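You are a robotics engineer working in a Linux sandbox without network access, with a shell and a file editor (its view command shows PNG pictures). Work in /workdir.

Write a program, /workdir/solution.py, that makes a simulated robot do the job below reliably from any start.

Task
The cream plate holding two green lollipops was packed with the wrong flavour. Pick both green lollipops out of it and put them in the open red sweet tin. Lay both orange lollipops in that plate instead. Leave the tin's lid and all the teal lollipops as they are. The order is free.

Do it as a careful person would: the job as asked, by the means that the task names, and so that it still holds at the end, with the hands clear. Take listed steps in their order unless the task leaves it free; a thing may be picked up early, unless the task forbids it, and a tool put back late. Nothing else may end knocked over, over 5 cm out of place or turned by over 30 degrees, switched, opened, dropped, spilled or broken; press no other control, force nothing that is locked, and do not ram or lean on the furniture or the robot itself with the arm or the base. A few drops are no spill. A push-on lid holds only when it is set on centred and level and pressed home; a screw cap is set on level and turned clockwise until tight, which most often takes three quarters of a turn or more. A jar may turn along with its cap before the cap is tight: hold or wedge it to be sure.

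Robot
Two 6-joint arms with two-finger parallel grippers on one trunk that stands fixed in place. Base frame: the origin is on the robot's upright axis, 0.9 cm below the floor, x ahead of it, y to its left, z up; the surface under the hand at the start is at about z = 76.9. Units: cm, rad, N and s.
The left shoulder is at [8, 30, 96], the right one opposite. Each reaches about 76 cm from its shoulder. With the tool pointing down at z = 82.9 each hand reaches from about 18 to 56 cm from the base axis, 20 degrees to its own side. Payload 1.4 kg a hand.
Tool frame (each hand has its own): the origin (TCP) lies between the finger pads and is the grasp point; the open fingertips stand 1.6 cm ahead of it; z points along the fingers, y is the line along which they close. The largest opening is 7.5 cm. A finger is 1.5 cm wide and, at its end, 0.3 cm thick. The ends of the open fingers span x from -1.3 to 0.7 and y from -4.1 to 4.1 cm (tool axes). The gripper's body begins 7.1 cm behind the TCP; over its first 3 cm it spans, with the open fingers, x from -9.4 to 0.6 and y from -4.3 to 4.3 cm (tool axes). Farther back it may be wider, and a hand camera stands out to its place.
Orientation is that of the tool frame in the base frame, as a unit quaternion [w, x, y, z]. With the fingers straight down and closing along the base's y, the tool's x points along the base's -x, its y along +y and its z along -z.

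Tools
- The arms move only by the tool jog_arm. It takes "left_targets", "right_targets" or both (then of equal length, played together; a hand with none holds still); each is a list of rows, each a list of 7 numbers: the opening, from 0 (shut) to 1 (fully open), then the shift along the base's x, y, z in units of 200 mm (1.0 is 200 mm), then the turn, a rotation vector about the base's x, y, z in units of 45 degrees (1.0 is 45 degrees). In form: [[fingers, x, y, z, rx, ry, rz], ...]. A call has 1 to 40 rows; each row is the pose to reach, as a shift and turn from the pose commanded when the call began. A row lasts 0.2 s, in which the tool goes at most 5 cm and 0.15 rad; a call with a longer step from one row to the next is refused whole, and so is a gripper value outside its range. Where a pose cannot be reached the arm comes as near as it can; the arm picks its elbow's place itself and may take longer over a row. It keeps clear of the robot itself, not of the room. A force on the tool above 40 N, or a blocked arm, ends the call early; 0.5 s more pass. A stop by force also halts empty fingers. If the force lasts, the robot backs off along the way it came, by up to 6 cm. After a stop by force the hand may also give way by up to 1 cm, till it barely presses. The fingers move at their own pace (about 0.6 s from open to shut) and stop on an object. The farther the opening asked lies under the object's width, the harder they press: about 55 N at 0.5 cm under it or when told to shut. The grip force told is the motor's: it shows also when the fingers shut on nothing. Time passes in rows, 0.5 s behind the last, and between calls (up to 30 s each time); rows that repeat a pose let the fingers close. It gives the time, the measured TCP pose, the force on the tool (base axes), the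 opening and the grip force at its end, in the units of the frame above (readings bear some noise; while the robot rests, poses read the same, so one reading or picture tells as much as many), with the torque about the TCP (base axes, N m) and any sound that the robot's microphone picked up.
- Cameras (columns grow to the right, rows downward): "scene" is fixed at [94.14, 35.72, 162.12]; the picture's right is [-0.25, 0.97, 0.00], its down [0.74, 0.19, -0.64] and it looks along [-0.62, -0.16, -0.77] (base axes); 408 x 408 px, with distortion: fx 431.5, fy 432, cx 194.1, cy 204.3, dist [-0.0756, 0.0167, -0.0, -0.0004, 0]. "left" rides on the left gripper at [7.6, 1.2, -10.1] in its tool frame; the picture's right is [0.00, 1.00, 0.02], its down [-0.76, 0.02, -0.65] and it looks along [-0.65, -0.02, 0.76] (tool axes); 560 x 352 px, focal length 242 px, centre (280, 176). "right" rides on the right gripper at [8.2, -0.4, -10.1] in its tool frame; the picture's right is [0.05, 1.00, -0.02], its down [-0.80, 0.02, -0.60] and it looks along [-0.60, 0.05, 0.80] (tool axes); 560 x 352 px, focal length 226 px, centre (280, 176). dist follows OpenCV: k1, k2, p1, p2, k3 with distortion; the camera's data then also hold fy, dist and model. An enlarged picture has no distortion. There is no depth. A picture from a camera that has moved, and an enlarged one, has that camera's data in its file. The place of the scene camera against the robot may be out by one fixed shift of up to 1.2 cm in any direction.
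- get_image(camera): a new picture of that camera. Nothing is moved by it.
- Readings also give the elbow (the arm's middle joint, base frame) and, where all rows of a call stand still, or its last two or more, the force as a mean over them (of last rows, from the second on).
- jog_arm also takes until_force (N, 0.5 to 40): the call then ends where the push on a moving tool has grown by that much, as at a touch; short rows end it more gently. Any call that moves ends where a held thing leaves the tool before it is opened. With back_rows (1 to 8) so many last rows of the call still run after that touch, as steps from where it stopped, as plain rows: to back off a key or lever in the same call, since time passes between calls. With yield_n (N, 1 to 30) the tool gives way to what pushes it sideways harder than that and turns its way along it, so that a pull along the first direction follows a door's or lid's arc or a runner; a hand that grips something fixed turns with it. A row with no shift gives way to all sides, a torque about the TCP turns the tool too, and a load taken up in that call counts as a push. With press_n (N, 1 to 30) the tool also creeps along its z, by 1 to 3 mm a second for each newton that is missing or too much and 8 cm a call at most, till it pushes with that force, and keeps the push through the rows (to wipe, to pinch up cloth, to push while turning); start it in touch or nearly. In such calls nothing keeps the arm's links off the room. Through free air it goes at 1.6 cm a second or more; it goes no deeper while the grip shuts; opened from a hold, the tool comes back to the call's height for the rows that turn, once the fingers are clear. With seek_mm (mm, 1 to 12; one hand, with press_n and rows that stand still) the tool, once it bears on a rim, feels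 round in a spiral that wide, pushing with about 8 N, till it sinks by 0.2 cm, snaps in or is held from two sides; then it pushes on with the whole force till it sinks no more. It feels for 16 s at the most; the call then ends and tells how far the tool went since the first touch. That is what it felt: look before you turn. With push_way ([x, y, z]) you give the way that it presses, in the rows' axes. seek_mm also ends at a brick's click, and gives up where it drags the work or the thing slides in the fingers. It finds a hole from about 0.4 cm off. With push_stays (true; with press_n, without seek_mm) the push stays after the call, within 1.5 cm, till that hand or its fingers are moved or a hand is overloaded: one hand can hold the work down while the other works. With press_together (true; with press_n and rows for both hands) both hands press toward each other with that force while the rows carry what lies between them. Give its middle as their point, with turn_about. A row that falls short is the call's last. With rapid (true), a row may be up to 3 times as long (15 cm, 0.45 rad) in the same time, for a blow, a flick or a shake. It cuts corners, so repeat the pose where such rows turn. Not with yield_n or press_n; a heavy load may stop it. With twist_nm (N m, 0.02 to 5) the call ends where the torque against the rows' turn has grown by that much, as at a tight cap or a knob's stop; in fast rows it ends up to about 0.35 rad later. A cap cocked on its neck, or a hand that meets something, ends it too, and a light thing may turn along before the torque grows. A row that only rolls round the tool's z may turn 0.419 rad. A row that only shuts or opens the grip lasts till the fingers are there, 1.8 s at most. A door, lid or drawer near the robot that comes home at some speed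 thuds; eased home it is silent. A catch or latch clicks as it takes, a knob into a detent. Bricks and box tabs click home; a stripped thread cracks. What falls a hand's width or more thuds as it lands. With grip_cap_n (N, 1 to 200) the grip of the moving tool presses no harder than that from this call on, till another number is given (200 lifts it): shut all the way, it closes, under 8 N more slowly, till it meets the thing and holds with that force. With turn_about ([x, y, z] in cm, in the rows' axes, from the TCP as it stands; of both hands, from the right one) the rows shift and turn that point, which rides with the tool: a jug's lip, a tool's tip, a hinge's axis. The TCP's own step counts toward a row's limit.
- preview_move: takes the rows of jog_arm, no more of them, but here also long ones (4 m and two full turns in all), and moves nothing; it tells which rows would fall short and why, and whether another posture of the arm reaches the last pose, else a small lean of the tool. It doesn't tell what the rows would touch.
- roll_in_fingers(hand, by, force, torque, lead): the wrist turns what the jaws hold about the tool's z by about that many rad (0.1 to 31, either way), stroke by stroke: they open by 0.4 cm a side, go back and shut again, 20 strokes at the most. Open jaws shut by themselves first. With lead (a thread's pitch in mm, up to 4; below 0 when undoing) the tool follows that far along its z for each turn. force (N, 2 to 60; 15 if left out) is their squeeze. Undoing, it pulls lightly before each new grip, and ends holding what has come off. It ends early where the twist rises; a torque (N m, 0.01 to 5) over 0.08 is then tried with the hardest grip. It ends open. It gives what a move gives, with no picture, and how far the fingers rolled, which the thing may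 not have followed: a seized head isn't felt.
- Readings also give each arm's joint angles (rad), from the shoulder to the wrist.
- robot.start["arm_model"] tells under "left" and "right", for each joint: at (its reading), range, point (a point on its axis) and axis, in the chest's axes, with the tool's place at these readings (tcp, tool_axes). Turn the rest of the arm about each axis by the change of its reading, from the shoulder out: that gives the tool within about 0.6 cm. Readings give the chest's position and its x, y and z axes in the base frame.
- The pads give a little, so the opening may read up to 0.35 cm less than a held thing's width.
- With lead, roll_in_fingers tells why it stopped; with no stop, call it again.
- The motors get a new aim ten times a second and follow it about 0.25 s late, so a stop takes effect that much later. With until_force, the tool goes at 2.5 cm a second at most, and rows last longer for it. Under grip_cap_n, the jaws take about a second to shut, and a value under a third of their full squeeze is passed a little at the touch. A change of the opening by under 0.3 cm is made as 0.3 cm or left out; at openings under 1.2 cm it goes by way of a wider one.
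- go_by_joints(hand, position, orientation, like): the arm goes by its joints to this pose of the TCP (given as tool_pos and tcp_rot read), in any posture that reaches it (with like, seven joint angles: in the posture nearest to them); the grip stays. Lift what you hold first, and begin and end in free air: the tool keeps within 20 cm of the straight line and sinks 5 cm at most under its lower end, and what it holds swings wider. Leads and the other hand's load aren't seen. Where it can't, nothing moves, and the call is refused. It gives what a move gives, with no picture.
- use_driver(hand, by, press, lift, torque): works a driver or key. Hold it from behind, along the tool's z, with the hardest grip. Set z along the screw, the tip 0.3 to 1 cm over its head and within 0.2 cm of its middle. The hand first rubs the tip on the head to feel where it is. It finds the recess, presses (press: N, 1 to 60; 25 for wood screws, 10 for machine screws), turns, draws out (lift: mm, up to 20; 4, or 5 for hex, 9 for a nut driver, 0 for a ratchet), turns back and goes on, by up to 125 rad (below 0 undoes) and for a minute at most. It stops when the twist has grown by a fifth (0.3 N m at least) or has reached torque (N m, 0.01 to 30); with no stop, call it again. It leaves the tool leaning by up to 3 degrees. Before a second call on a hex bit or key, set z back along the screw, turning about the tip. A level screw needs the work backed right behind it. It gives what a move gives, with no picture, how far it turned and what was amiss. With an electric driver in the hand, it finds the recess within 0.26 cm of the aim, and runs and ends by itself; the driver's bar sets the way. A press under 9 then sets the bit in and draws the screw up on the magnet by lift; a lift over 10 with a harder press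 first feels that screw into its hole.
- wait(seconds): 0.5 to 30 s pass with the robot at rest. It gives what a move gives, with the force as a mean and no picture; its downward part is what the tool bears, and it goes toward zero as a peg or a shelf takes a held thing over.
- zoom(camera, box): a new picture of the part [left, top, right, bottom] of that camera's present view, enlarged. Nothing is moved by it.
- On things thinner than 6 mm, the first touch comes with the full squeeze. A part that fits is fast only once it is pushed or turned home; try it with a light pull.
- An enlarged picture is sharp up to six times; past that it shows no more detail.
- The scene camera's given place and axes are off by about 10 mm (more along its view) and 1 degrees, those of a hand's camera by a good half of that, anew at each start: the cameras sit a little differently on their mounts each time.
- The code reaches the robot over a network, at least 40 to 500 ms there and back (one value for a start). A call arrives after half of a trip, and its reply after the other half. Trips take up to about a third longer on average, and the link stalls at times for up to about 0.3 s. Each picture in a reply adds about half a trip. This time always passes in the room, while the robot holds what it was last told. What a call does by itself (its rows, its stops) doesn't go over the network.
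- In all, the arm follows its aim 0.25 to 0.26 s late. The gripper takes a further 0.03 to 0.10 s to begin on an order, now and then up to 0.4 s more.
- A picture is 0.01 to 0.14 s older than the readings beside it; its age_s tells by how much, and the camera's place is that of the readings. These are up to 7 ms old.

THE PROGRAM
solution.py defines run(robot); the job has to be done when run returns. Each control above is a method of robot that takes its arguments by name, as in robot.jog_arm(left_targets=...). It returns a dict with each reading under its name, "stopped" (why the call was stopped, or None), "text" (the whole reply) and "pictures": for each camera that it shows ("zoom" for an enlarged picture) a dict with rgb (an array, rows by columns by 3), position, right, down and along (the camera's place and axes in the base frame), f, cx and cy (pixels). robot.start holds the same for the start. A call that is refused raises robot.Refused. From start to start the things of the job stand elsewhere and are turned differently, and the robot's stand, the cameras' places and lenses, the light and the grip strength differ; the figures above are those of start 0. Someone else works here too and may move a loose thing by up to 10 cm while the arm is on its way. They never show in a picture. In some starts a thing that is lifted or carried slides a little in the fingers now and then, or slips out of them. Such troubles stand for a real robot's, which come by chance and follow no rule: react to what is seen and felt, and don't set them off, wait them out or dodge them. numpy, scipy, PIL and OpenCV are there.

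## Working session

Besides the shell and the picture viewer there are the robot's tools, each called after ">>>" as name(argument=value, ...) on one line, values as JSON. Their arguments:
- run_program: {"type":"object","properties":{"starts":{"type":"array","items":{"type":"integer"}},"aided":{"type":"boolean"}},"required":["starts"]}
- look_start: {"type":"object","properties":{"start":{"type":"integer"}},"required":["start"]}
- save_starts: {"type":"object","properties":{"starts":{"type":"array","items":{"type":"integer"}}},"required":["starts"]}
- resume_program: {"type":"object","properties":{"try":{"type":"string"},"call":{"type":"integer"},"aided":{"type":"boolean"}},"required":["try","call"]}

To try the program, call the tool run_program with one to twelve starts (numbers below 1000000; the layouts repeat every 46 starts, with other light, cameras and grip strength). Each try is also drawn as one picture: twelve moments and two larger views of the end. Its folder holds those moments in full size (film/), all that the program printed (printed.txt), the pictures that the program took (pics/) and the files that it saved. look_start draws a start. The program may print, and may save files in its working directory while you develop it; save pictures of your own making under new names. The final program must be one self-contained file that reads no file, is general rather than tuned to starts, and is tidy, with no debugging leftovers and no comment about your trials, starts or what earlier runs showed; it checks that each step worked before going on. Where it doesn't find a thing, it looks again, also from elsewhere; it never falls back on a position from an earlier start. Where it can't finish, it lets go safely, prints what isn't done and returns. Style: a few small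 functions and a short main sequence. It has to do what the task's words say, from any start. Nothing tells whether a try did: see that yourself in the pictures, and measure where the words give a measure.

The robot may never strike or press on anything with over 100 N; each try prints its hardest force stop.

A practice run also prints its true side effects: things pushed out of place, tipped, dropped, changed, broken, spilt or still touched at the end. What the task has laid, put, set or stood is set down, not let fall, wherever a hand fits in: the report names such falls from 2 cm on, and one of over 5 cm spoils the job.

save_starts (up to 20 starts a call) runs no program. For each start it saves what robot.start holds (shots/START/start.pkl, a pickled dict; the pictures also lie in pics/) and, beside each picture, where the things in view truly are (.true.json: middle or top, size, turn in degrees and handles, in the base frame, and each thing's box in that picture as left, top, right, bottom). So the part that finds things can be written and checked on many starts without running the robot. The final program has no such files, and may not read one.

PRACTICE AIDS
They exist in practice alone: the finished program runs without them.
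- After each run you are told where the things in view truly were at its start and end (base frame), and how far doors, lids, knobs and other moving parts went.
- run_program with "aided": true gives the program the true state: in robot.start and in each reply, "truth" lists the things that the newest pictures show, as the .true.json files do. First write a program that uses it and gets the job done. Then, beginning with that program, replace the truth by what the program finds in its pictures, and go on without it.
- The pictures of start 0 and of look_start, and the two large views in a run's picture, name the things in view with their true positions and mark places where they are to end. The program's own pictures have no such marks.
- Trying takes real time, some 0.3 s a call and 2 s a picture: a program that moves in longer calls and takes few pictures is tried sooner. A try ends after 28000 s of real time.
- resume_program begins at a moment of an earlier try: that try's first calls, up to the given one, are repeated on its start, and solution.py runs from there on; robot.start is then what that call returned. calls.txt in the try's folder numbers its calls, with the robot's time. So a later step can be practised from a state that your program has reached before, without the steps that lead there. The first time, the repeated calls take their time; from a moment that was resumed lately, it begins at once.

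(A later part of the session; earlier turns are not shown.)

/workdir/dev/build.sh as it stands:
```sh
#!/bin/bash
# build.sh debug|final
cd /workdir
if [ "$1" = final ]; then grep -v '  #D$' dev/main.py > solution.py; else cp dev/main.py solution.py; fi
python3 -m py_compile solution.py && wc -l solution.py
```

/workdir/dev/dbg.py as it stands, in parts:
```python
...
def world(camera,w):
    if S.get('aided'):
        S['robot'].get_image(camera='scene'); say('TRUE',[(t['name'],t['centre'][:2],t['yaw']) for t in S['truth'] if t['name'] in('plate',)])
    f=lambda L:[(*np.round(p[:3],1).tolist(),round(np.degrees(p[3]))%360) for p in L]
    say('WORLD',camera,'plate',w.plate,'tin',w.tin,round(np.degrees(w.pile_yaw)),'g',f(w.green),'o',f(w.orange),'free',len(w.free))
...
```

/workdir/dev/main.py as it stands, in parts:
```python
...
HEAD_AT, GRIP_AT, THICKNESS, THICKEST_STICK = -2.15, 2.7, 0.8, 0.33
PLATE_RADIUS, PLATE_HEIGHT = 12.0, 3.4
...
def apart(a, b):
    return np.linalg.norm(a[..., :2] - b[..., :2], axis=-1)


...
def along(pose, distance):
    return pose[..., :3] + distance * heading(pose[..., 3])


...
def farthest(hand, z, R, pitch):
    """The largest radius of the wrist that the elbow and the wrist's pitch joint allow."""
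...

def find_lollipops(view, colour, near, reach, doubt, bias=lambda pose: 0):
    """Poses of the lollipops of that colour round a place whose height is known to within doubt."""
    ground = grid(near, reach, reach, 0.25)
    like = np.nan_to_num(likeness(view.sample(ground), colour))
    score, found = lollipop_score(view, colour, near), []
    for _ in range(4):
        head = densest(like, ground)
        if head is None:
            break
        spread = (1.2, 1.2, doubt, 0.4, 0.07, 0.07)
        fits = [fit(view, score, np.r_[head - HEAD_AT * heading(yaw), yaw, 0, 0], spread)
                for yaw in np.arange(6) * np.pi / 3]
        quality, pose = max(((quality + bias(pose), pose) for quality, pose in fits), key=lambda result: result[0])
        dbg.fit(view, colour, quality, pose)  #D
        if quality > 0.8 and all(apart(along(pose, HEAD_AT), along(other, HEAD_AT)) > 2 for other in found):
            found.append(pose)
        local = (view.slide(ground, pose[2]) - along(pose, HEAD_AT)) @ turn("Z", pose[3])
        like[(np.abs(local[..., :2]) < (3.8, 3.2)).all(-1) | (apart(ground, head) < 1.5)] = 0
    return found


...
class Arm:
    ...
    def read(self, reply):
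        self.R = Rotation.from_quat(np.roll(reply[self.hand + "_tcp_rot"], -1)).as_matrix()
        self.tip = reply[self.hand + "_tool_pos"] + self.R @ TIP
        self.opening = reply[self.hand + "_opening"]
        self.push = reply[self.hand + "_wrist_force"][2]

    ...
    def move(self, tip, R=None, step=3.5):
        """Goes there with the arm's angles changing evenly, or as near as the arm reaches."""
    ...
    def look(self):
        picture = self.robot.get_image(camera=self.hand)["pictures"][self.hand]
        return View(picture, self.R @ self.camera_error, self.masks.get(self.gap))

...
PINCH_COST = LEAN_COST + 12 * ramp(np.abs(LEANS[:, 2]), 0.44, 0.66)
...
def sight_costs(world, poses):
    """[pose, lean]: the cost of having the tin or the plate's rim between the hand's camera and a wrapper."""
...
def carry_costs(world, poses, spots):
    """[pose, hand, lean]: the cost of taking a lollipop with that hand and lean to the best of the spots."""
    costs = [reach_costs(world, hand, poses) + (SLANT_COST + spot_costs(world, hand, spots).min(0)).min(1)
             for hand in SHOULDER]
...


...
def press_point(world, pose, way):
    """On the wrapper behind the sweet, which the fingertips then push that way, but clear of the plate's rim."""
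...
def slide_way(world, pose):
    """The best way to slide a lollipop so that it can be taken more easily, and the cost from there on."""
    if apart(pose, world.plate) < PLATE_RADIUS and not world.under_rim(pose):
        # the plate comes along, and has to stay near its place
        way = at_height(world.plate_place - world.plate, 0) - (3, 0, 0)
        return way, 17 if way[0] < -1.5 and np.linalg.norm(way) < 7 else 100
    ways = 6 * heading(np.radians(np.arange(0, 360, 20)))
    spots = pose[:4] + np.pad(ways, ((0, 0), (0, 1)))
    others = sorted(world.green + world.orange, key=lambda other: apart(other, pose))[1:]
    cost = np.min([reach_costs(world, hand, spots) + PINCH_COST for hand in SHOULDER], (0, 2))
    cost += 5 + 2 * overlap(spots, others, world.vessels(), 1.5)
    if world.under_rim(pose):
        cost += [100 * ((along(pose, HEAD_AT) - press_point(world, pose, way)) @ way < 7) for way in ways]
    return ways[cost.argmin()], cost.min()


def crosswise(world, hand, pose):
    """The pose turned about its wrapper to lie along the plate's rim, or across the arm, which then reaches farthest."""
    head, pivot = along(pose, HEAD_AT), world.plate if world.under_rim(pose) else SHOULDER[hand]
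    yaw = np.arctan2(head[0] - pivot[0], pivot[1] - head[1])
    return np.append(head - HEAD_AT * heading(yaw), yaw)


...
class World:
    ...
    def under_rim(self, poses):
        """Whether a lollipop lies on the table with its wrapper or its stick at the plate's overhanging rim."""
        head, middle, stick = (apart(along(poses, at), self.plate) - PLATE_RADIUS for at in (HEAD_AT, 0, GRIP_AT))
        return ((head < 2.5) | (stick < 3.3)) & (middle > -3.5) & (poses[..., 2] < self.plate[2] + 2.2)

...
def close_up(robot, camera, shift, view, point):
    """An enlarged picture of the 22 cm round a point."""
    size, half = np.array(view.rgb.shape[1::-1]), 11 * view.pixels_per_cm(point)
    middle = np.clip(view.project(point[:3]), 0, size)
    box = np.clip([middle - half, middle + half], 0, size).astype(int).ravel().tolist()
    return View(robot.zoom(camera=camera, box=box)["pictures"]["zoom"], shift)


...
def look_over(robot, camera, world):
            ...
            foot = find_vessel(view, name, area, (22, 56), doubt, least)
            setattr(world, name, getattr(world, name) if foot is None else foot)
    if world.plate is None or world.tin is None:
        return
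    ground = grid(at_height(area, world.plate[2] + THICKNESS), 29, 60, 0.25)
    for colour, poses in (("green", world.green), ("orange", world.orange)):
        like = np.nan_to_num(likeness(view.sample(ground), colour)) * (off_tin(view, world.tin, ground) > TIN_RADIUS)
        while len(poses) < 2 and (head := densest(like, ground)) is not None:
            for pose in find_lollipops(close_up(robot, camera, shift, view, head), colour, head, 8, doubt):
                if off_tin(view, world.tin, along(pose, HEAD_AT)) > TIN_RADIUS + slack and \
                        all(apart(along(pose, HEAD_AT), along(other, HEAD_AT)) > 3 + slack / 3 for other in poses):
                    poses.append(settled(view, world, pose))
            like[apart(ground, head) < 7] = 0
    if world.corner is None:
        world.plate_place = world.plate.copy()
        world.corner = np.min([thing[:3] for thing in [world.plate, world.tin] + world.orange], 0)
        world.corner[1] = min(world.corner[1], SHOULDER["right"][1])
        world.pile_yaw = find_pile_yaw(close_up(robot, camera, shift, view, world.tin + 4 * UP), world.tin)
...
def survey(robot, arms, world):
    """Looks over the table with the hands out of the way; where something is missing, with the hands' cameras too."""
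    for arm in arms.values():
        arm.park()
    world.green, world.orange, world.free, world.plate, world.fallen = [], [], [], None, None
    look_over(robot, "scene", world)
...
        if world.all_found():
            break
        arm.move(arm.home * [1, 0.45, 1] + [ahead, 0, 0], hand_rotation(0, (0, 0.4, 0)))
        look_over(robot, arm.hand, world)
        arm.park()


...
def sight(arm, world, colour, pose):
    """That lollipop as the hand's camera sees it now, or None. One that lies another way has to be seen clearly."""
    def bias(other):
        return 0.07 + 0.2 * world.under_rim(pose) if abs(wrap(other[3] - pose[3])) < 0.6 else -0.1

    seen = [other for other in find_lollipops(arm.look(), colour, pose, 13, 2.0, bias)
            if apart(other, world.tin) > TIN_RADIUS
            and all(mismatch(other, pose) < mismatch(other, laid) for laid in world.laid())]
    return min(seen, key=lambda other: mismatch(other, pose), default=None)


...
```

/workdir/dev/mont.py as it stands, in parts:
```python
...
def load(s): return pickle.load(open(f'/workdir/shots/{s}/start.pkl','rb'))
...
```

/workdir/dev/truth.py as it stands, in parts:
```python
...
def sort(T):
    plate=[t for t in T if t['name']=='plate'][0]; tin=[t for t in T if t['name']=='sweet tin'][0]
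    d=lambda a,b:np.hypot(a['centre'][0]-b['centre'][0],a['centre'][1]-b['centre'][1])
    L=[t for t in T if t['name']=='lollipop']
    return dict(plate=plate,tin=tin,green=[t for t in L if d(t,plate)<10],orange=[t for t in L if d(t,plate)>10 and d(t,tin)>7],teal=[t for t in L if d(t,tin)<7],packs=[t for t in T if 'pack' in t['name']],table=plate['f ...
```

```bash
cd /workdir && for n in 243 244 247 250 251; do echo == $n; grep -E "slide|press|slid|TRUE|MISS|SET UP|WORLD (l|r)|NO STICK|STOP" runs/053_start$n/log.txt | sed -E 's/( -?[0-9.]+\/[0-9.]+\/-?[0-9.]+)+//' | cut -c1-170; done; echo == 253;  grep -E "plan|seen|press|slid|TRUE|MISS|SET UP|WORLD|NO STICK|STOP" runs/053_start253/log.txt | sed -E 's/( -?[0-9.]+\/[0-9.]+\/-?[0-9.]+)+//; s/tin \[.*\] [0-9]+ g/g/' | cut -c1-170 | sed -n '1,16p;$p'
```

```text
== 243
   35 TRUE [('plate', [51.0, -13.1], 13.0)]
   35 plan orange [ 57.03 -33.24  77.12   5.07] ('right', 18, 'slide') [  0.  10. -10.] cost 0.1
   57   press [-0.52  7.08  0.  ] [ 0.13 -1.8   0.4 ] | true-head [-0.65  2.18 -0.51] yaw -68.0 tilt 2
   65   slid [0.08 7.6  0.17] 5.4 | true-head [-0.62  1.49 -0.48] yaw -67.0 tilt 0 on plate [  2.26 -11.72   0.4 ]
   65 SET UP
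   72 TRUE [('plate', [50.8, -12.2], 9.0)]
  135 TRUE [('plate', [51.4, -12.0], 6.0)]
  191 TRUE [('plate', [51.7, -11.9], 5.0)]
  248 TRUE [('plate', [51.6, -12.0], 5.0)]
  248 plan orange [ 54.4  -26.26  76.93   5.09] ('right', 36, 'slide') [ 0. 18. 38.] cost 7.3
  272   press [-4.6  -3.86  0.  ] [ 1.79 -0.29  0.4 ] | true-head [-2.8  -0.36  0.11] yaw -67.0 tilt 12
  282   slid [-4.43 -4.33 -0.06] 5.2 | true-head [-2.37  0.89  0.03] yaw -72.0 tilt 12
  282 MISS 1
  288 TRUE [('plate', [51.6, -12.0], 5.0)]
  345 TRUE [('plate', [51.6, -12.0], 5.0)]
== 244
   33 TRUE [('plate', [51.4, -10.3], 98.0)]
   33 plan orange [ 41.29 -28.05  76.98   1.26] ('right', 6, 'slide') [0. 0. 0.] cost 0.0
   53   press [2.44 5.48 0.  ] [-0.73 -1.64  0.4 ] | true-head [ 0.97  1.09 -0.28] yaw 74.0 tilt 0
   60   slid [ 2.05  5.67 -0.31] 8.2 | true-head [ 0.93  0.53 -0.23] yaw 74.0 tilt 0
   60 SET UP
   66 TRUE [('plate', [51.4, -10.3], 98.0)]
  119 TRUE [('plate', [51.4, -10.3], 98.0)]
  164 TRUE [('plate', [51.3, -10.8], 100.0)]
  218 TRUE [('plate', [51.3, -10.8], 100.0)]
  218 plan orange [ 45.2  -21.89  77.16   1.27] ('right', 9, 'slide') [ 0.  0. 30.] cost 5.4
  237   press [-4.6  -3.86  0.  ] [1.33 1.04 0.4 ] | true-head [-1.32 -1.64 -0.67] yaw 74.0 tilt 2
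  244   slid [-4.33 -4.11 -0.32] 4.3 | true-head [-1.06 -0.83 -0.59] yaw 74.0 tilt 0
  244 MISS 1
  249 TRUE [('plate', [51.3, -10.8], 100.0)]
  304 TRUE [('plate', [51.3, -10.8], 100.0)]
== 247
   43 TRUE [('plate', [55.2, 3.2], 91.0)]
   43 plan orange [ 49.2  -16.27  77.35   1.05] ('right', 6, 'slide') [0. 0. 0.] cost 0.0
   72   press [2.63 6.81 0.  ] [-0.65 -1.68  0.4 ] | true-head [ 0.31  1.4  -0.36] yaw 60.0 tilt 0
   82   slid [ 2.55  6.95 -0.19] 5.8 | true-head [ 0.32  0.92 -0.38] yaw 60.0 tilt 0
   82 SET UP
   90 TRUE [('plate', [55.2, 3.2], 91.0)]
  156 TRUE [('plate', [55.1, 2.7], 95.0)]
  216 TRUE [('plate', [55.1, 2.7], 95.0)]
  216 plan orange [ 52.01 -10.06  76.96   1.08] ('right', 9, 'slide') [ 0.  0. 30.] cost 5.9
  242   press [-1.04 -5.91  0.  ] [0.09 1.19 0.4 ] | true-head [-0.39 -1.82 -0.6 ] yaw 60.0 tilt 0
  252   slid [-0.32 -6.13 -0.05] 2.7 | true-head [-0.34 -1.24 -0.41] yaw 60.0 tilt 0
  252 MISS 1
  261 TRUE [('plate', [55.1, 2.7], 95.0)]
  336 TRUE [('plate', [55.0, 2.7], 95.0)]
  415 TRUE [('plate', [55.0, 2.7], 95.0)]
== 250
   39 TRUE [('plate', [60.4, -1.9], 80.0)]
   39 plan orange [ 60.62 -21.38  77.16  -0.06] ('right', 32, 'slide') [ 0. 18.  0.] cost 0.1
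   63   press [0.64 4.45 0.  ] [-0.26 -1.78  0.4 ] | true-head [1.08 1.82 0.26] yaw -3.0 tilt 12
   69   slid [2.24 3.99 0.06] 6.2 | true-head [ 1.47  1.38 -0.08] yaw -4.0 tilt 0
   69 SET UP
   76 TRUE [('plate', [60.4, -1.9], 80.0)]
  131 TRUE [('plate', [60.4, -1.6], 78.0)]
  185 TRUE [('plate', [60.6, -1.4], 77.0)]
  244 TRUE [('plate', [59.7, -1.0], 83.0)]
  317 TRUE [('plate', [59.8, -0.9], 84.0)]
== 251
   41 TRUE [('plate', [46.0, 20.5], 76.0)]
   41 plan orange [39.51  0.58 76.76  0.84] ('left', 6, 'slide') [0. 0. 0.] cost 0.0
   70   press [1.73 7.81 0.  ] [-0.39 -1.76  0.4 ] | true-head [ 0.34  2.26 -0.49] yaw 49.0 tilt 1
   82   slid [ 2.62  7.22 -0.43] 10.7 | true-head [ 0.18  1.62 -0.3 ] yaw 49.0 tilt 0
   82 SET UP
   89 TRUE [('plate', [46.0, 20.6], 75.0)]
  145 TRUE [('plate', [46.0, 20.6], 75.0)]
  199 TRUE [('plate', [45.9, 20.6], 76.0)]
  275 TRUE [('plate', [46.0, 20.6], 76.0)]
  275 plan orange [44.52  8.55 76.16  0.84] ('right', 9, 'slide') [ 0.  0. 30.] cost 5.4
  304   press [ 3.  -5.2  0. ] [-1.16  0.79  0.4 ] | true-head [ 0.86 -1.22 -0.03] yaw 50.0 tilt 0
  312   slid [ 4.23 -4.76 -0.  ] 3.3 | true-head [ 0.36 -0.5   0.06] yaw 52.0 tilt 0
  312 MISS 1
  321 TRUE [('plate', [46.0, 20.6], 76.0)]
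  321 plan orange [48.04  4.66 75.6   0.89] ('left', 19, 'slide') [ 0. 10.  0.] cost 5.0
  347   press [-5.64 -2.05  0.  ] [1.69 0.62 0.4 ] | true-head [-2.08 -0.15 -0.73] yaw 52.0 tilt 0
  356   slid [-4.89 -3.05  0.17] 4.3 | true-head [-1.37  0.39 -0.83] yaw 52.0 tilt 0
  356 MISS 2
  364 TRUE [('plate', [46.0, 20.6], 76.0)]
  428 TRUE [('plate', [46.0, 20.6], 76.0)]
== 253
   43 TRUE [('plate', [49.2, -19.7], -93.0)]
   43 WORLD scene plate [ 50.9  -21.12  75.89] g [(52.7, -24.1, 76.7, 357), (52.9, -19.2, 76.7, 357)] o [(55.1, -37.5, 76.6, 194), (45.0, -50.2, 76.6, 285)] free 48
   43 plan orange [ 55.13 -37.48  76.6    3.39] ('right', 32, 'slide') [ 0. 18.  0.] cost 0.1
   55   seen far [-0.68  1.68 -1.41] [2. 3. 0.]
   59   seen close [-0.41 -0.27  0.08] [-1.  3.  0.]
   70   press [-1.74  4.36  0.  ] [ 0.67 -1.67  0.4 ] | true-head [-1.45  1.7  -0.31] yaw -165.0 tilt 11
   82   slid [-0.21  5.28  0.55] 4.5 | true-head [-1.55  0.92 -0.72] yaw -160.0 tilt 0
   82 SET UP
   89 TRUE [('plate', [48.4, -18.7], -98.0)]
   89 WORLD scene plate [ 49.09 -18.81  74.62] g [(51.3, -17.1, 75.4, 353), (50.7, -21.9, 75.4, 352)] o [(53.3, -31.4, 75.3, 200), (43.9, -48.7, 75.3, 285)] free 49
   89 plan green [ 51.31 -17.08  75.39  -0.13] ('right', 19, 'table') [ 0. 10.  0.] cost 4.0
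  102   seen far [-0.77  1.56  0.86] [ 2. -2.  1.]
  106   seen close [-0.08 -0.19 -0.13] [-0. -2.  0.]
  177 TRUE [('plate', [48.5, -18.8], -99.0)]
  177 WORLD scene plate [ 48.37 -17.5   75.31] g [(50.0, -20.2, 76.1, 357), (49.5, -38.5, 76.0, 269)] o [(52.4, -30.1, 76.0, 200), (43.1, -47.4, 76.0, 285)] free 64
  177 plan green [ 49.98 -20.17  76.05  -0.06] ('right', 19, 'table') [ 0. 10.  0.] cost 3.2
  636 WORLD right plate [ 49.7  -18.84  74.84] g [] o [(50.1, -19.7, 75.6, 357)] free 49
```

```bash
cd /workdir && grep -E "plan|press|slid|MISS|WORLD|NO STICK|STOP" runs/053_start253/log.txt | sed -E 's/( -?[0-9.]+\/[0-9.]+\/-?[0-9.]+)+//; s/tin \[.*\] [0-9]+ g/g/' | cut -c1-170 | sed -n '8,40p'; cat dev/fits.py; python3 dev/fits.py "n=='orange' and t>250" runs/053_start253
```

```text
  177 plan green [ 49.98 -20.17  76.05  -0.06] ('right', 19, 'table') [ 0. 10.  0.] cost 3.2
  252 WORLD scene plate [ 48.86 -18.69  75.05] g [(37.7, -4.8, 75.8, 87), (49.7, -39.1, 75.7, 269)] o [(43.2, -48.0, 75.7, 285), (52.7, -30.6, 75.7, 199)] free 64
  252 plan green [37.66 -4.77 75.77  1.52] ('left', 124, 'tin') [180.  10.  10.] cost 0.6
  327 WORLD scene plate [ 48.77 -17.6   74.62] g [(49.8, -37.9, 75.3, 269)] o [(43.3, -46.8, 75.3, 285), (52.8, -29.4, 75.3, 199)] free 66
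  327 plan green [ 49.77 -37.94  75.33   4.69] ('right', 111, 'tin') [180.   0.  10.] cost 0.9
  404 WORLD scene plate [ 48.5  -16.43  75.68] g [] o [(42.9, -45.7, 76.4, 285), (52.3, -28.4, 76.4, 199)] free 66
  404 plan orange [ 42.89 -45.73  76.38   4.97] ('right', 31, 'plate') [  0.  18. -10.] cost 0.8
  473 WORLD scene plate [ 48.24 -16.5   76.01] g [] o [(48.6, -17.3, 76.8, 357), (52.0, -28.4, 76.7, 199)] free 66
  473 plan orange [ 52.04 -28.44  76.71   3.47] ('right', 35, 'slide') [ 0. 18. 30.] cost 8.7
  483 plan orange [ 53.92 -30.36  74.56   3.46] ('right', 48, 'slide') [ 0. 25. 30.] cost 9.5
  507   press [6. 0. 0.] [-1.29 -1.41  0.4 ] | true-head [ 0.77  1.24 -0.76] yaw -160.0 tilt 0
  520   slid [3.03 0.98 0.41] 7.4 | true-head [ 0.47  1.13 -0.81] yaw -160.0 tilt 0
  520 MISS 1
  528 WORLD scene plate [ 49.12 -19.26  74.84] g [] o [(49.7, -20.0, 75.6, 357), (55.7, -30.2, 75.5, 198)] free 48
  528 plan orange [ 55.73 -30.19  75.51   3.46] ('right', 86, 'slide') [ 0. 40. 20.] cost 9.1
  560   press [-3.  -5.2  0. ] [1.5  1.01 0.4 ] | true-head [-3.5  -1.57 -0.44] yaw -159.0 tilt 0
  572   slid [-2.6  -5.45 -0.12] 4.0 | true-head [-3.4   2.72 -0.33] yaw 167.0 tilt 0
  572 MISS 2
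  580 WORLD scene plate [ 49.7  -18.84  74.84] g [] o [(50.1, -19.7, 75.6, 357)] free 49
  589 WORLD left plate [ 49.7  -18.84  74.84] g [] o [(50.1, -19.7, 75.6, 357)] free 49
  605 WORLD right plate [ 49.7  -18.84  74.84] g [] o [(50.1, -19.7, 75.6, 357)] free 49
  621 WORLD left plate [ 49.7  -18.84  74.84] g [] o [(50.1, -19.7, 75.6, 357)] free 49
  636 WORLD right plate [ 49.7  -18.84  74.84] g [] o [(50.1, -19.7, 75.6, 357)] free 49
import sys,pickle,cv2,numpy as np
# fits.py 'cond' run...
L=[]
for d in sys.argv[2:]:
    for t,n,q,j,sh in pickle.load(open(d+'/fits.pkl','rb')):
        hand=sh[:2]==(352,560)
        if eval(sys.argv[1]):
            im=cv2.imdecode(j,1); cv2.putText(im,d.split('start')[-1],(235,160),0,0.45,(0,255,255),1); L.append(im)
L=L[:36]; print(len(L))
while len(L)%6: L.append(np.zeros_like(L[0]))
cv2.imwrite('/workdir/dev/m.png',np.vstack([np.hstack(L[i:i+6]) for i in range(0,len(L),6)]))
29
```

View /workdir/dev/m.png

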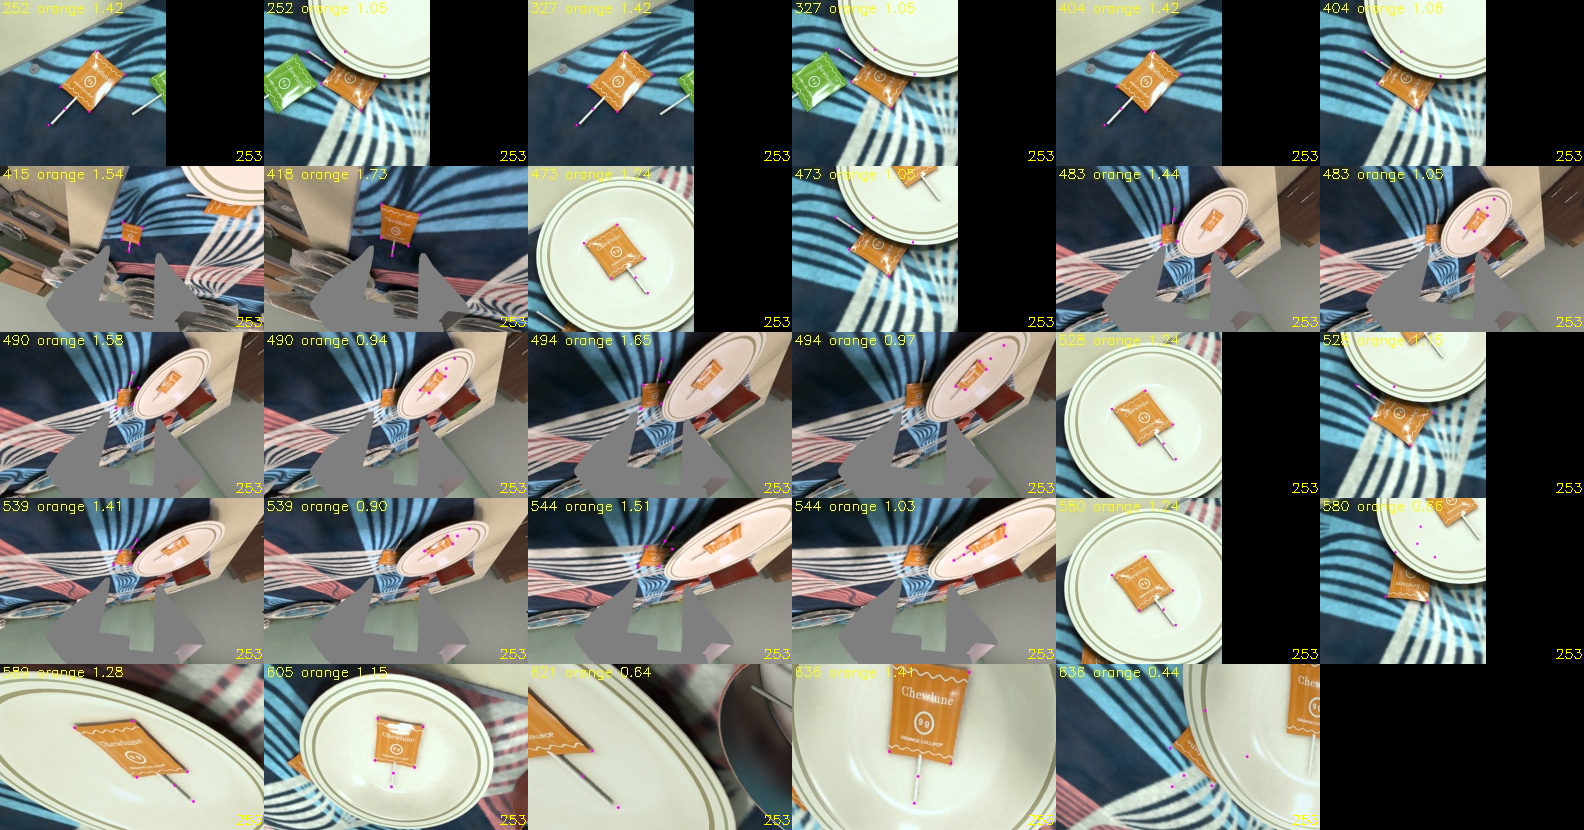

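```bash
cd /workdir && awk '$1>470 && $1<575' runs/053_start253/log.txt | cut -c1-220
```

```text
  473 TRUE [('plate', [48.7, -19.4], -100.0)]
  473 WORLD scene plate [ 48.24 -16.5   76.01] tin [50.34  5.44 76.08] 155 g [] o [(48.6, -17.3, 76.8, 357), (52.0, -28.4, 76.7, 199)] free 66
  473 plan orange [ 52.04 -28.44  76.71   3.47] ('right', 35, 'slide') [ 0. 18. 30.] cost 8.7
  483   seen far [ 1.88 -1.92 -2.15] [-1.  6.  3.]
  483 plan orange [ 53.92 -30.36  74.56   3.46] ('right', 48, 'slide') [ 0. 25. 30.] cost 9.5
  490   seen far [-0.51 -0.64  0.87] [1. 3. 2.]
  494   seen close [-0.32 -0.1   0.06] [0. 3. 1.]
  507   press [6. 0. 0.] [-1.29 -1.41  0.4 ] 2.3/0.1/0.0 1.5/0.1/2.4 1.0/0.1/0.8 0.6/0.1/1.4 0.4/0.1/3.2 0.4/0.1/4.1 0.4/0.1/5.6 | true-head [ 0.77  1.24 -0.76] yaw -160.0 tilt 0
  520   slid [3.03 0.98 0.41] 7.4 | true-head [ 0.47  1.13 -0.81] yaw -160.0 tilt 0
  520 MISS 1
  528 TRUE [('plate', [48.7, -19.4], -100.0)]
  528 WORLD scene plate [ 49.12 -19.26  74.84] tin [51.39  2.79 74.85] 155 g [] o [(49.7, -20.0, 75.6, 357), (55.7, -30.2, 75.5, 198)] free 48
  528 plan orange [ 55.73 -30.19  75.51   3.46] ('right', 86, 'slide') [ 0. 40. 20.] cost 9.1
  539   seen far [0.55 0.02 0.36] [3. 2. 0.]
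  544   seen close [-0.12  0.29 -0.33] [-2.  4.  0.]
  560   press [-3.  -5.2  0. ] [1.5  1.01 0.4 ] 0.9/0.0/2.9 0.6/0.2/2.1 0.4/0.6/2.4 0.1/0.9/2.8 0.1/0.9/2.3 0.1/0.8/3.5 0.0/0.8/5.5 | true-head [-3.5  -1.57 -0.44] yaw -159.0 tilt 0
  572   slid [-2.6  -5.45 -0.12] 4.0 | true-head [-3.4   2.72 -0.33] yaw 167.0 tilt 0
  572 MISS 2
```

```bash
cd /workdir && python3 dev/fits.py "n in('orange','green') and not hand and 0.4<q<0.8" $(ls -d runs/03[3-9]_start* runs/04[0-5]_start* | while read d; do [ -f $d/fits.pkl ] && echo $d; done)
```

```text
16
```

View /workdir/dev/m.png

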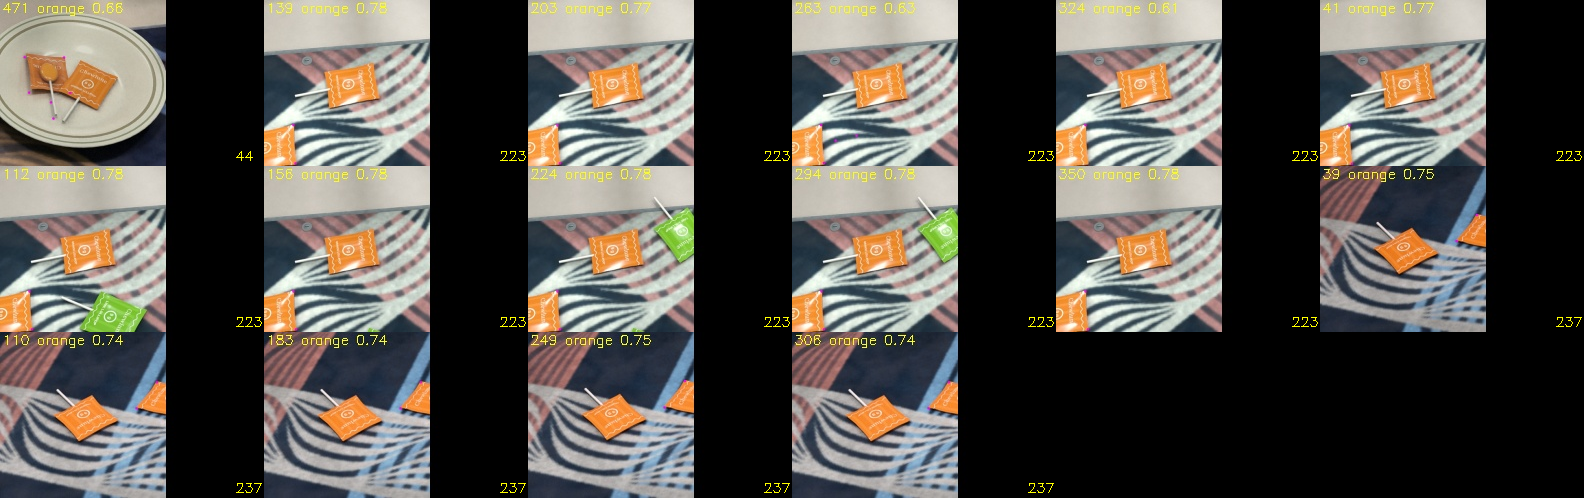

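```bash
cd /workdir && python3 - <<'E'
s=open('dev/main.py').read()
def rep(a,b,n=1):
    global s
    assert s.count(a)==n,(a,s.count(a))
    s=s.replace(a,b)
rep("def find_lollipops(view, colour, near, reach, doubt, bias=lambda pose: 0):","def find_lollipops(view, colour, near, reach, doubt, least, bias=lambda pose: 0):")
rep("if quality > 0.8 and all(","if quality > least and all(")
rep('''            for pose in find_lollipops(close_up(robot, camera, shift, view, head), colour, head, 8, doubt):
''','''            least = 0.55 if apart(head, world.plate) < PLATE_RADIUS + 6 else 0.8  # the rim may hide a part
            for pose in find_lollipops(close_up(robot, camera, shift, view, head), colour, head, 8, doubt, least):
''')
rep("0.07 + 0.2 * world.under_rim(pose) if","0.07 if")
rep('''    seen = [other for other in find_lollipops(arm.look(), colour, pose, 13, 2.0, bias)
''','''    least = 0.6 if world.under_rim(pose) else 0.8
    seen = [other for other in find_lollipops(arm.look(), colour, pose, 13, 2.0, least, bias)
''')
rep('''        cost += [100 * ((along(pose, HEAD_AT) - press_point(world, pose, way)) @ way < 7) for way in ways]
''','''        behind = np.array([(along(pose, HEAD_AT) - press_point(world, pose, way)) @ way / 6 for way in ways])
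        cost += 100 * (behind < 1.15) + np.maximum(0, ways[:, 0])
''')
rep('''    for arm, ahead in [(arm, ahead) for ahead in (10, 24) for arm in arms.values()]:
''','''    for arm, scale in [(arm, scale) for scale in ((1.4, 0.4, 1), (1.8, 1.1, 1)) for arm in arms.values()]:
''')
rep("arm.move(arm.home * [1, 0.45, 1] + [ahead, 0, 0], hand_rotation","arm.move(arm.home * scale, hand_rotation")
open('dev/main.py','w').write(s)
E
python3 - <<'E'
import glob,json,numpy as np
R=[]
for f in glob.glob('/workdir/shots/*/pics/*.true.json'):
    T=json.load(open(f)); T=T if isinstance(T,list) else T.get('things',T)
    R+=[(t['name'],t['centre'],t['size']) for t in T if t['name'] not in('lollipop','plate','sweet tin','tin','lid')]
print(set(r[0] for r in R)); R.sort(key=lambda r:-r[1][1]); print([r for r in R if r[1][2]>88][:3])
E
python3 dev/t22.py > /tmp/t22.txt; wc -l < /tmp/t22.txt; grep -c AGAIN /tmp/t22.txt; grep -E "NONE|DIRECT" /tmp/t22.txt; awk '$2>465 && $2<476' runs/053_start253/calls.txt; dev/build.sh debug; sed -i 's/^    try:$/    world.tinned = 2\n    try:/' solution.py
```

```text
{'lollipop gift pack'}
[('lollipop gift pack', [41.5, -52.0, 90.5], [24.4, 24.4, 4.0]), ('lollipop gift pack', [41.5, -52.0, 90.5], [24.4, 24.4, 4.0]), ('lollipop gift pack', [41.5, -52.0, 90.5], [24.4, 24.4, 4.0])]
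104
12
37 x 69 head 12.2 grip 13.9 DIRECT [180.  35. -10.]
314 465.9 s jog_arm
315 467.3 s jog_arm
316 470.9 s jog_arm
317 472.7 s jog_arm
318 473.2 s get_image
319 475.1 s zoom
1042 solution.py
```

>>> resume_program(try="053_start253", call=317, aided=true)

```text
start 253: the program ran to its end; ended at 769 s after 187 calls; force stops 0; side effects: none; picture: runs/054_start253/film.png
truly, at the start (base frame, cm): lollipop middle [50.8, -17.1, 76.2], turned -3.0 degrees; tin top [50.5, 4.3, 75.5], turned -96.0 degrees; lollipop middle [50.6, -22.3, 76.2], turned -2.0 degrees; lollipop middle [42.8, -49.3, 75.5], turned -75.0 degrees; plate middle [49.2, -19.7, 76.8], turned -93.0 degrees; lollipop middle [53.4, -36.2, 75.5], turned -165.0 degrees; sweet tin middle [50.5, 4.3, 79.1], turned -96.0 degrees; lollipop middle [50.8, 5.6, 79.1], turned 134.0 degrees; lollipop middle [50.6, 2.8, 78.3], turned -141.0 degrees; lollipop middle [50.4, 5.0, 77.5], turned 154.0 degrees; lollipop middle [50.3, 3.5, 76.7], turned -161.0 degrees; lollipop middle [50.2, 4.3, 75.9], turned 174.0 degrees
truly, at the end (base frame, cm): lollipop middle [50.8, 6.1, 80.3], turned 175.0 degrees; tin top [50.5, 4.3, 75.5], turned -96.0 degrees; lollipop middle [51.2, 5.8, 79.4], turned 156.0 degrees; lollipop middle [48.3, -19.5, 76.0], turned -2.0 degrees; plate middle [48.4, -19.1, 76.8], turned -100.0 degrees; lollipop middle [48.7, -15.9, 76.4], turned 163.0 degrees; lollipop gift pack middle [32.9, -75.5, 89.1], turned -3.0 degrees; lollipop gift pack middle [32.9, -75.2, 85.1], turned -178.0 degrees; lollipop gift pack middle [32.9, -74.8, 81.1], turned -8.0 degrees
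Done.
t 764.4
```

>>> resume_program(try="053_start253", call=420, aided=true)

```text
start 253: the program ran to its end; ended at 853 s after 132 calls; force stops 0; side effects: none; picture: runs/055_start253/film.png
truly, at the start (base frame, cm): lollipop middle [50.8, -17.1, 76.2], turned -3.0 degrees; tin top [50.5, 4.3, 75.5], turned -96.0 degrees; lollipop middle [50.6, -22.3, 76.2], turned -2.0 degrees; lollipop middle [42.8, -49.3, 75.5], turned -75.0 degrees; plate middle [49.2, -19.7, 76.8], turned -93.0 degrees; lollipop middle [53.4, -36.2, 75.5], turned -165.0 degrees; sweet tin middle [50.5, 4.3, 79.1], turned -96.0 degrees; lollipop middle [50.8, 5.6, 79.1], turned 134.0 degrees; lollipop middle [50.6, 2.8, 78.3], turned -141.0 degrees; lollipop middle [50.4, 5.0, 77.5], turned 154.0 degrees; lollipop middle [50.3, 3.5, 76.7], turned -161.0 degrees; lollipop middle [50.2, 4.3, 75.9], turned 174.0 degrees
truly, at the end (base frame, cm): lollipop middle [50.8, 6.1, 80.3], turned 175.0 degrees; tin top [50.5, 4.3, 75.5], turned -96.0 degrees; lollipop middle [51.2, 5.8, 79.4], turned 156.0 degrees; lollipop middle [49.0, -19.0, 76.0], turned -3.0 degrees; plate middle [49.3, -18.4, 76.8], turned -101.0 degrees; lollipop middle [49.0, -15.5, 76.3], turned 161.0 degrees; lollipop gift pack middle [32.9, -75.5, 89.1], turned -3.0 degrees; lollipop gift pack middle [32.9, -75.2, 85.1], turned -178.0 degrees; lollipop gift pack middle [32.9, -74.8, 81.1], turned -8.0 degrees
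Done.
t 847.9
```

```bash
cd /workdir && for n in 054 055; do grep -E "plan|press|slid|MISS|WORLD|NO STICK|STOP|TRUE" runs/${n}_start253/log.txt | sed -E 's/( -?[0-9.]+\/[0-9.]+\/-?[0-9.]+)+//; s/tin \[.*\] [0-9]+ g/g/' | cut -c1-170 | head -40; echo; done
```

```text
  510 TRUE [('plate', [48.7, -19.4], -100.0)]
  510 WORLD scene plate [ 50.54 -20.86  75.83] g [] o [(51.0, -21.7, 76.6, 357), (54.4, -32.8, 76.5, 199)] free 25
  510 plan orange [ 54.38 -32.79  76.53   3.47] ('right', 61, 'slide') [ 0. 30. 30.] cost 9.8
  541   press [-3.  -5.2  0. ]
  549   slid [-2.21 -5.23 -0.27] 2.7
  549 MISS 1
  556 TRUE [('plate', [48.7, -19.4], -100.0)]
  556 WORLD scene plate [ 49.32 -19.18  74.88] g [] o [(49.8, -20.0, 75.6, 357), (52.9, -31.3, 75.6, 199)] free 25
  556 plan orange [ 52.89 -31.33  75.58   3.48] ('right', 34, 'slide') [ 0. 18. 20.] cost 13.5
  566 plan orange [ 53.62 -30.62  74.69   3.49] ('right', 61, 'slide') [ 0. 30. 30.] cost 14.2
  592   press [-4.6  -3.86  0.  ]
  600   slid [-3.66 -4.42 -0.1 ] 4.8
  600 MISS 2
  607 TRUE [('plate', [48.6, -19.1], -103.0)]
  607 WORLD scene plate [ 49.22 -18.83  74.86] g [] o [(49.8, -19.7, 75.6, 355), (49.6, -29.7, 75.6, 166)] free 25
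  607 plan orange [ 49.56 -29.71  75.63   2.9 ] ('right', 37, 'slide') [ 0. 18. 45.] cost 14.9
  636   press [-4.6  -3.86  0.  ]
  644   slid [-4.38 -3.63  0.26] 5.4
  644 MISS 3
  652 TRUE [('plate', [48.3, -19.1], -100.0)]
  652 WORLD scene plate [ 48.42 -19.06  74.6 ] g [] o [(49.0, -20.0, 75.3, 357), (45.6, -31.2, 75.4, 159)] free 25
  652 plan orange [ 45.57 -31.18  75.37   2.77] ('right', 9, 'slide') [ 0.  0. 30.] cost 6.8
  679   press [-5.64 -2.05  0.  ]
  690   slid [-5.95 -1.79  0.16] 7.4
  690 MISS 4
  696 TRUE [('plate', [48.3, -19.1], -100.0)]
  696 WORLD scene plate [ 48.04 -19.01  74.38] g [] o [(39.0, -31.6, 75.1, 150), (48.6, -19.8, 75.1, 357)] free 24
  696 plan orange [ 39.   -31.62  75.1    2.61] ('right', 110, 'plate') [180.   0.   0.] cost 0.8
  764 TRUE [('plate', [48.4, -19.1], -100.0)]
  764 WORLD scene plate [ 48.46 -18.37  74.84] g [] o [(49.0, -19.2, 75.6, 357), (49.1, -15.6, 75.6, 162)] free 25

  686 TRUE [('plate', [48.7, -19.4], -100.0)]
  686 WORLD scene plate [ 50.39 -20.94  75.88] g [] o [(51.0, -21.7, 76.6, 357), (53.2, -31.0, 76.6, 134)] free 25
  686 plan orange [ 53.22 -31.01  76.63   2.34] ('right', 48, 'slide') [ 0. 25. 30.] cost 47.5
  716   press [-4.6  -3.86  0.  ]
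  728   slid [-4.16 -4.33 -0.24] 5.3
  728 MISS 1
  735 TRUE [('plate', [49.1, -18.5], -99.0)]
  735 WORLD scene plate [ 49.26 -18.41  75.04] g [] o [(47.1, -32.4, 75.7, 117), (49.7, -19.3, 75.8, 359)] free 25
  735 plan orange [ 47.11 -32.44  75.74   2.04] ('right', 6, 'slide') [0. 0. 0.] cost 6.2
  763   press [-5.64 -2.05  0.  ]
  775   slid [-2.69 -2.23  0.04] 7.8
  775 MISS 2
  781 TRUE [('plate', [49.1, -18.5], -99.0)]
  781 WORLD scene plate [ 48.88 -18.24  74.55] g [] o [(42.3, -34.4, 75.3, 116), (49.3, -19.1, 75.3, 359)] free 35
  781 plan orange [ 42.32 -34.44  75.25   2.02] ('right', 136, 'plate') [180.  18.   0.] cost 1.7
  848 TRUE [('plate', [49.3, -18.4], -101.0)]
  848 WORLD scene plate [ 49.58 -17.63  74.97] g [] o [(49.7, -18.8, 75.7, 355), (49.6, -15.3, 75.7, 160)] free 22
```

```bash
cd /workdir && grep -v '  #D$' dev/main.py | awk 'length>120{print FNR": "$0}'; python3 - <<'E'
s=open('/workdir/dev/main.py').read()
def rep(a,b,n=1):
    global s
    assert s.count(a)==n,(a,s.count(a))
    s=s.replace(a,b)
rep('''    return np.stack(costs, 1) + (sight_costs(world, poses) + 45 * world.under_rim(poses)[:, None])[:, None] + PINCH_COST
''','''    hindrance = sight_costs(world, poses) + 45 * world.under_rim(poses)[:, None]
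    return np.stack(costs, 1) + hindrance[:, None] + PINCH_COST
''')
rep('''"""The pose turned about its wrapper to lie along the plate's rim, or across the arm, which then reaches farthest."""''','''"""The pose turned about its wrapper to lie along the plate's rim, or else across the arm for most reach."""''')
open('/workdir/dev/main.py','w').write(s)
E
cp dev/main.py dev/main_v11.py; dev/build.sh debug; python3 -c "print([(s,s%46) for s in (256,260,267,268,254,257,262,265,270,274)])"
```

```text
596:     """The pose turned about its wrapper to lie along the plate's rim, or across the arm, which then reaches farthest."""
1043 solution.py
[(256, 26), (260, 30), (267, 37), (268, 38), (254, 24), (257, 27), (262, 32), (265, 35), (270, 40), (274, 44)]
```

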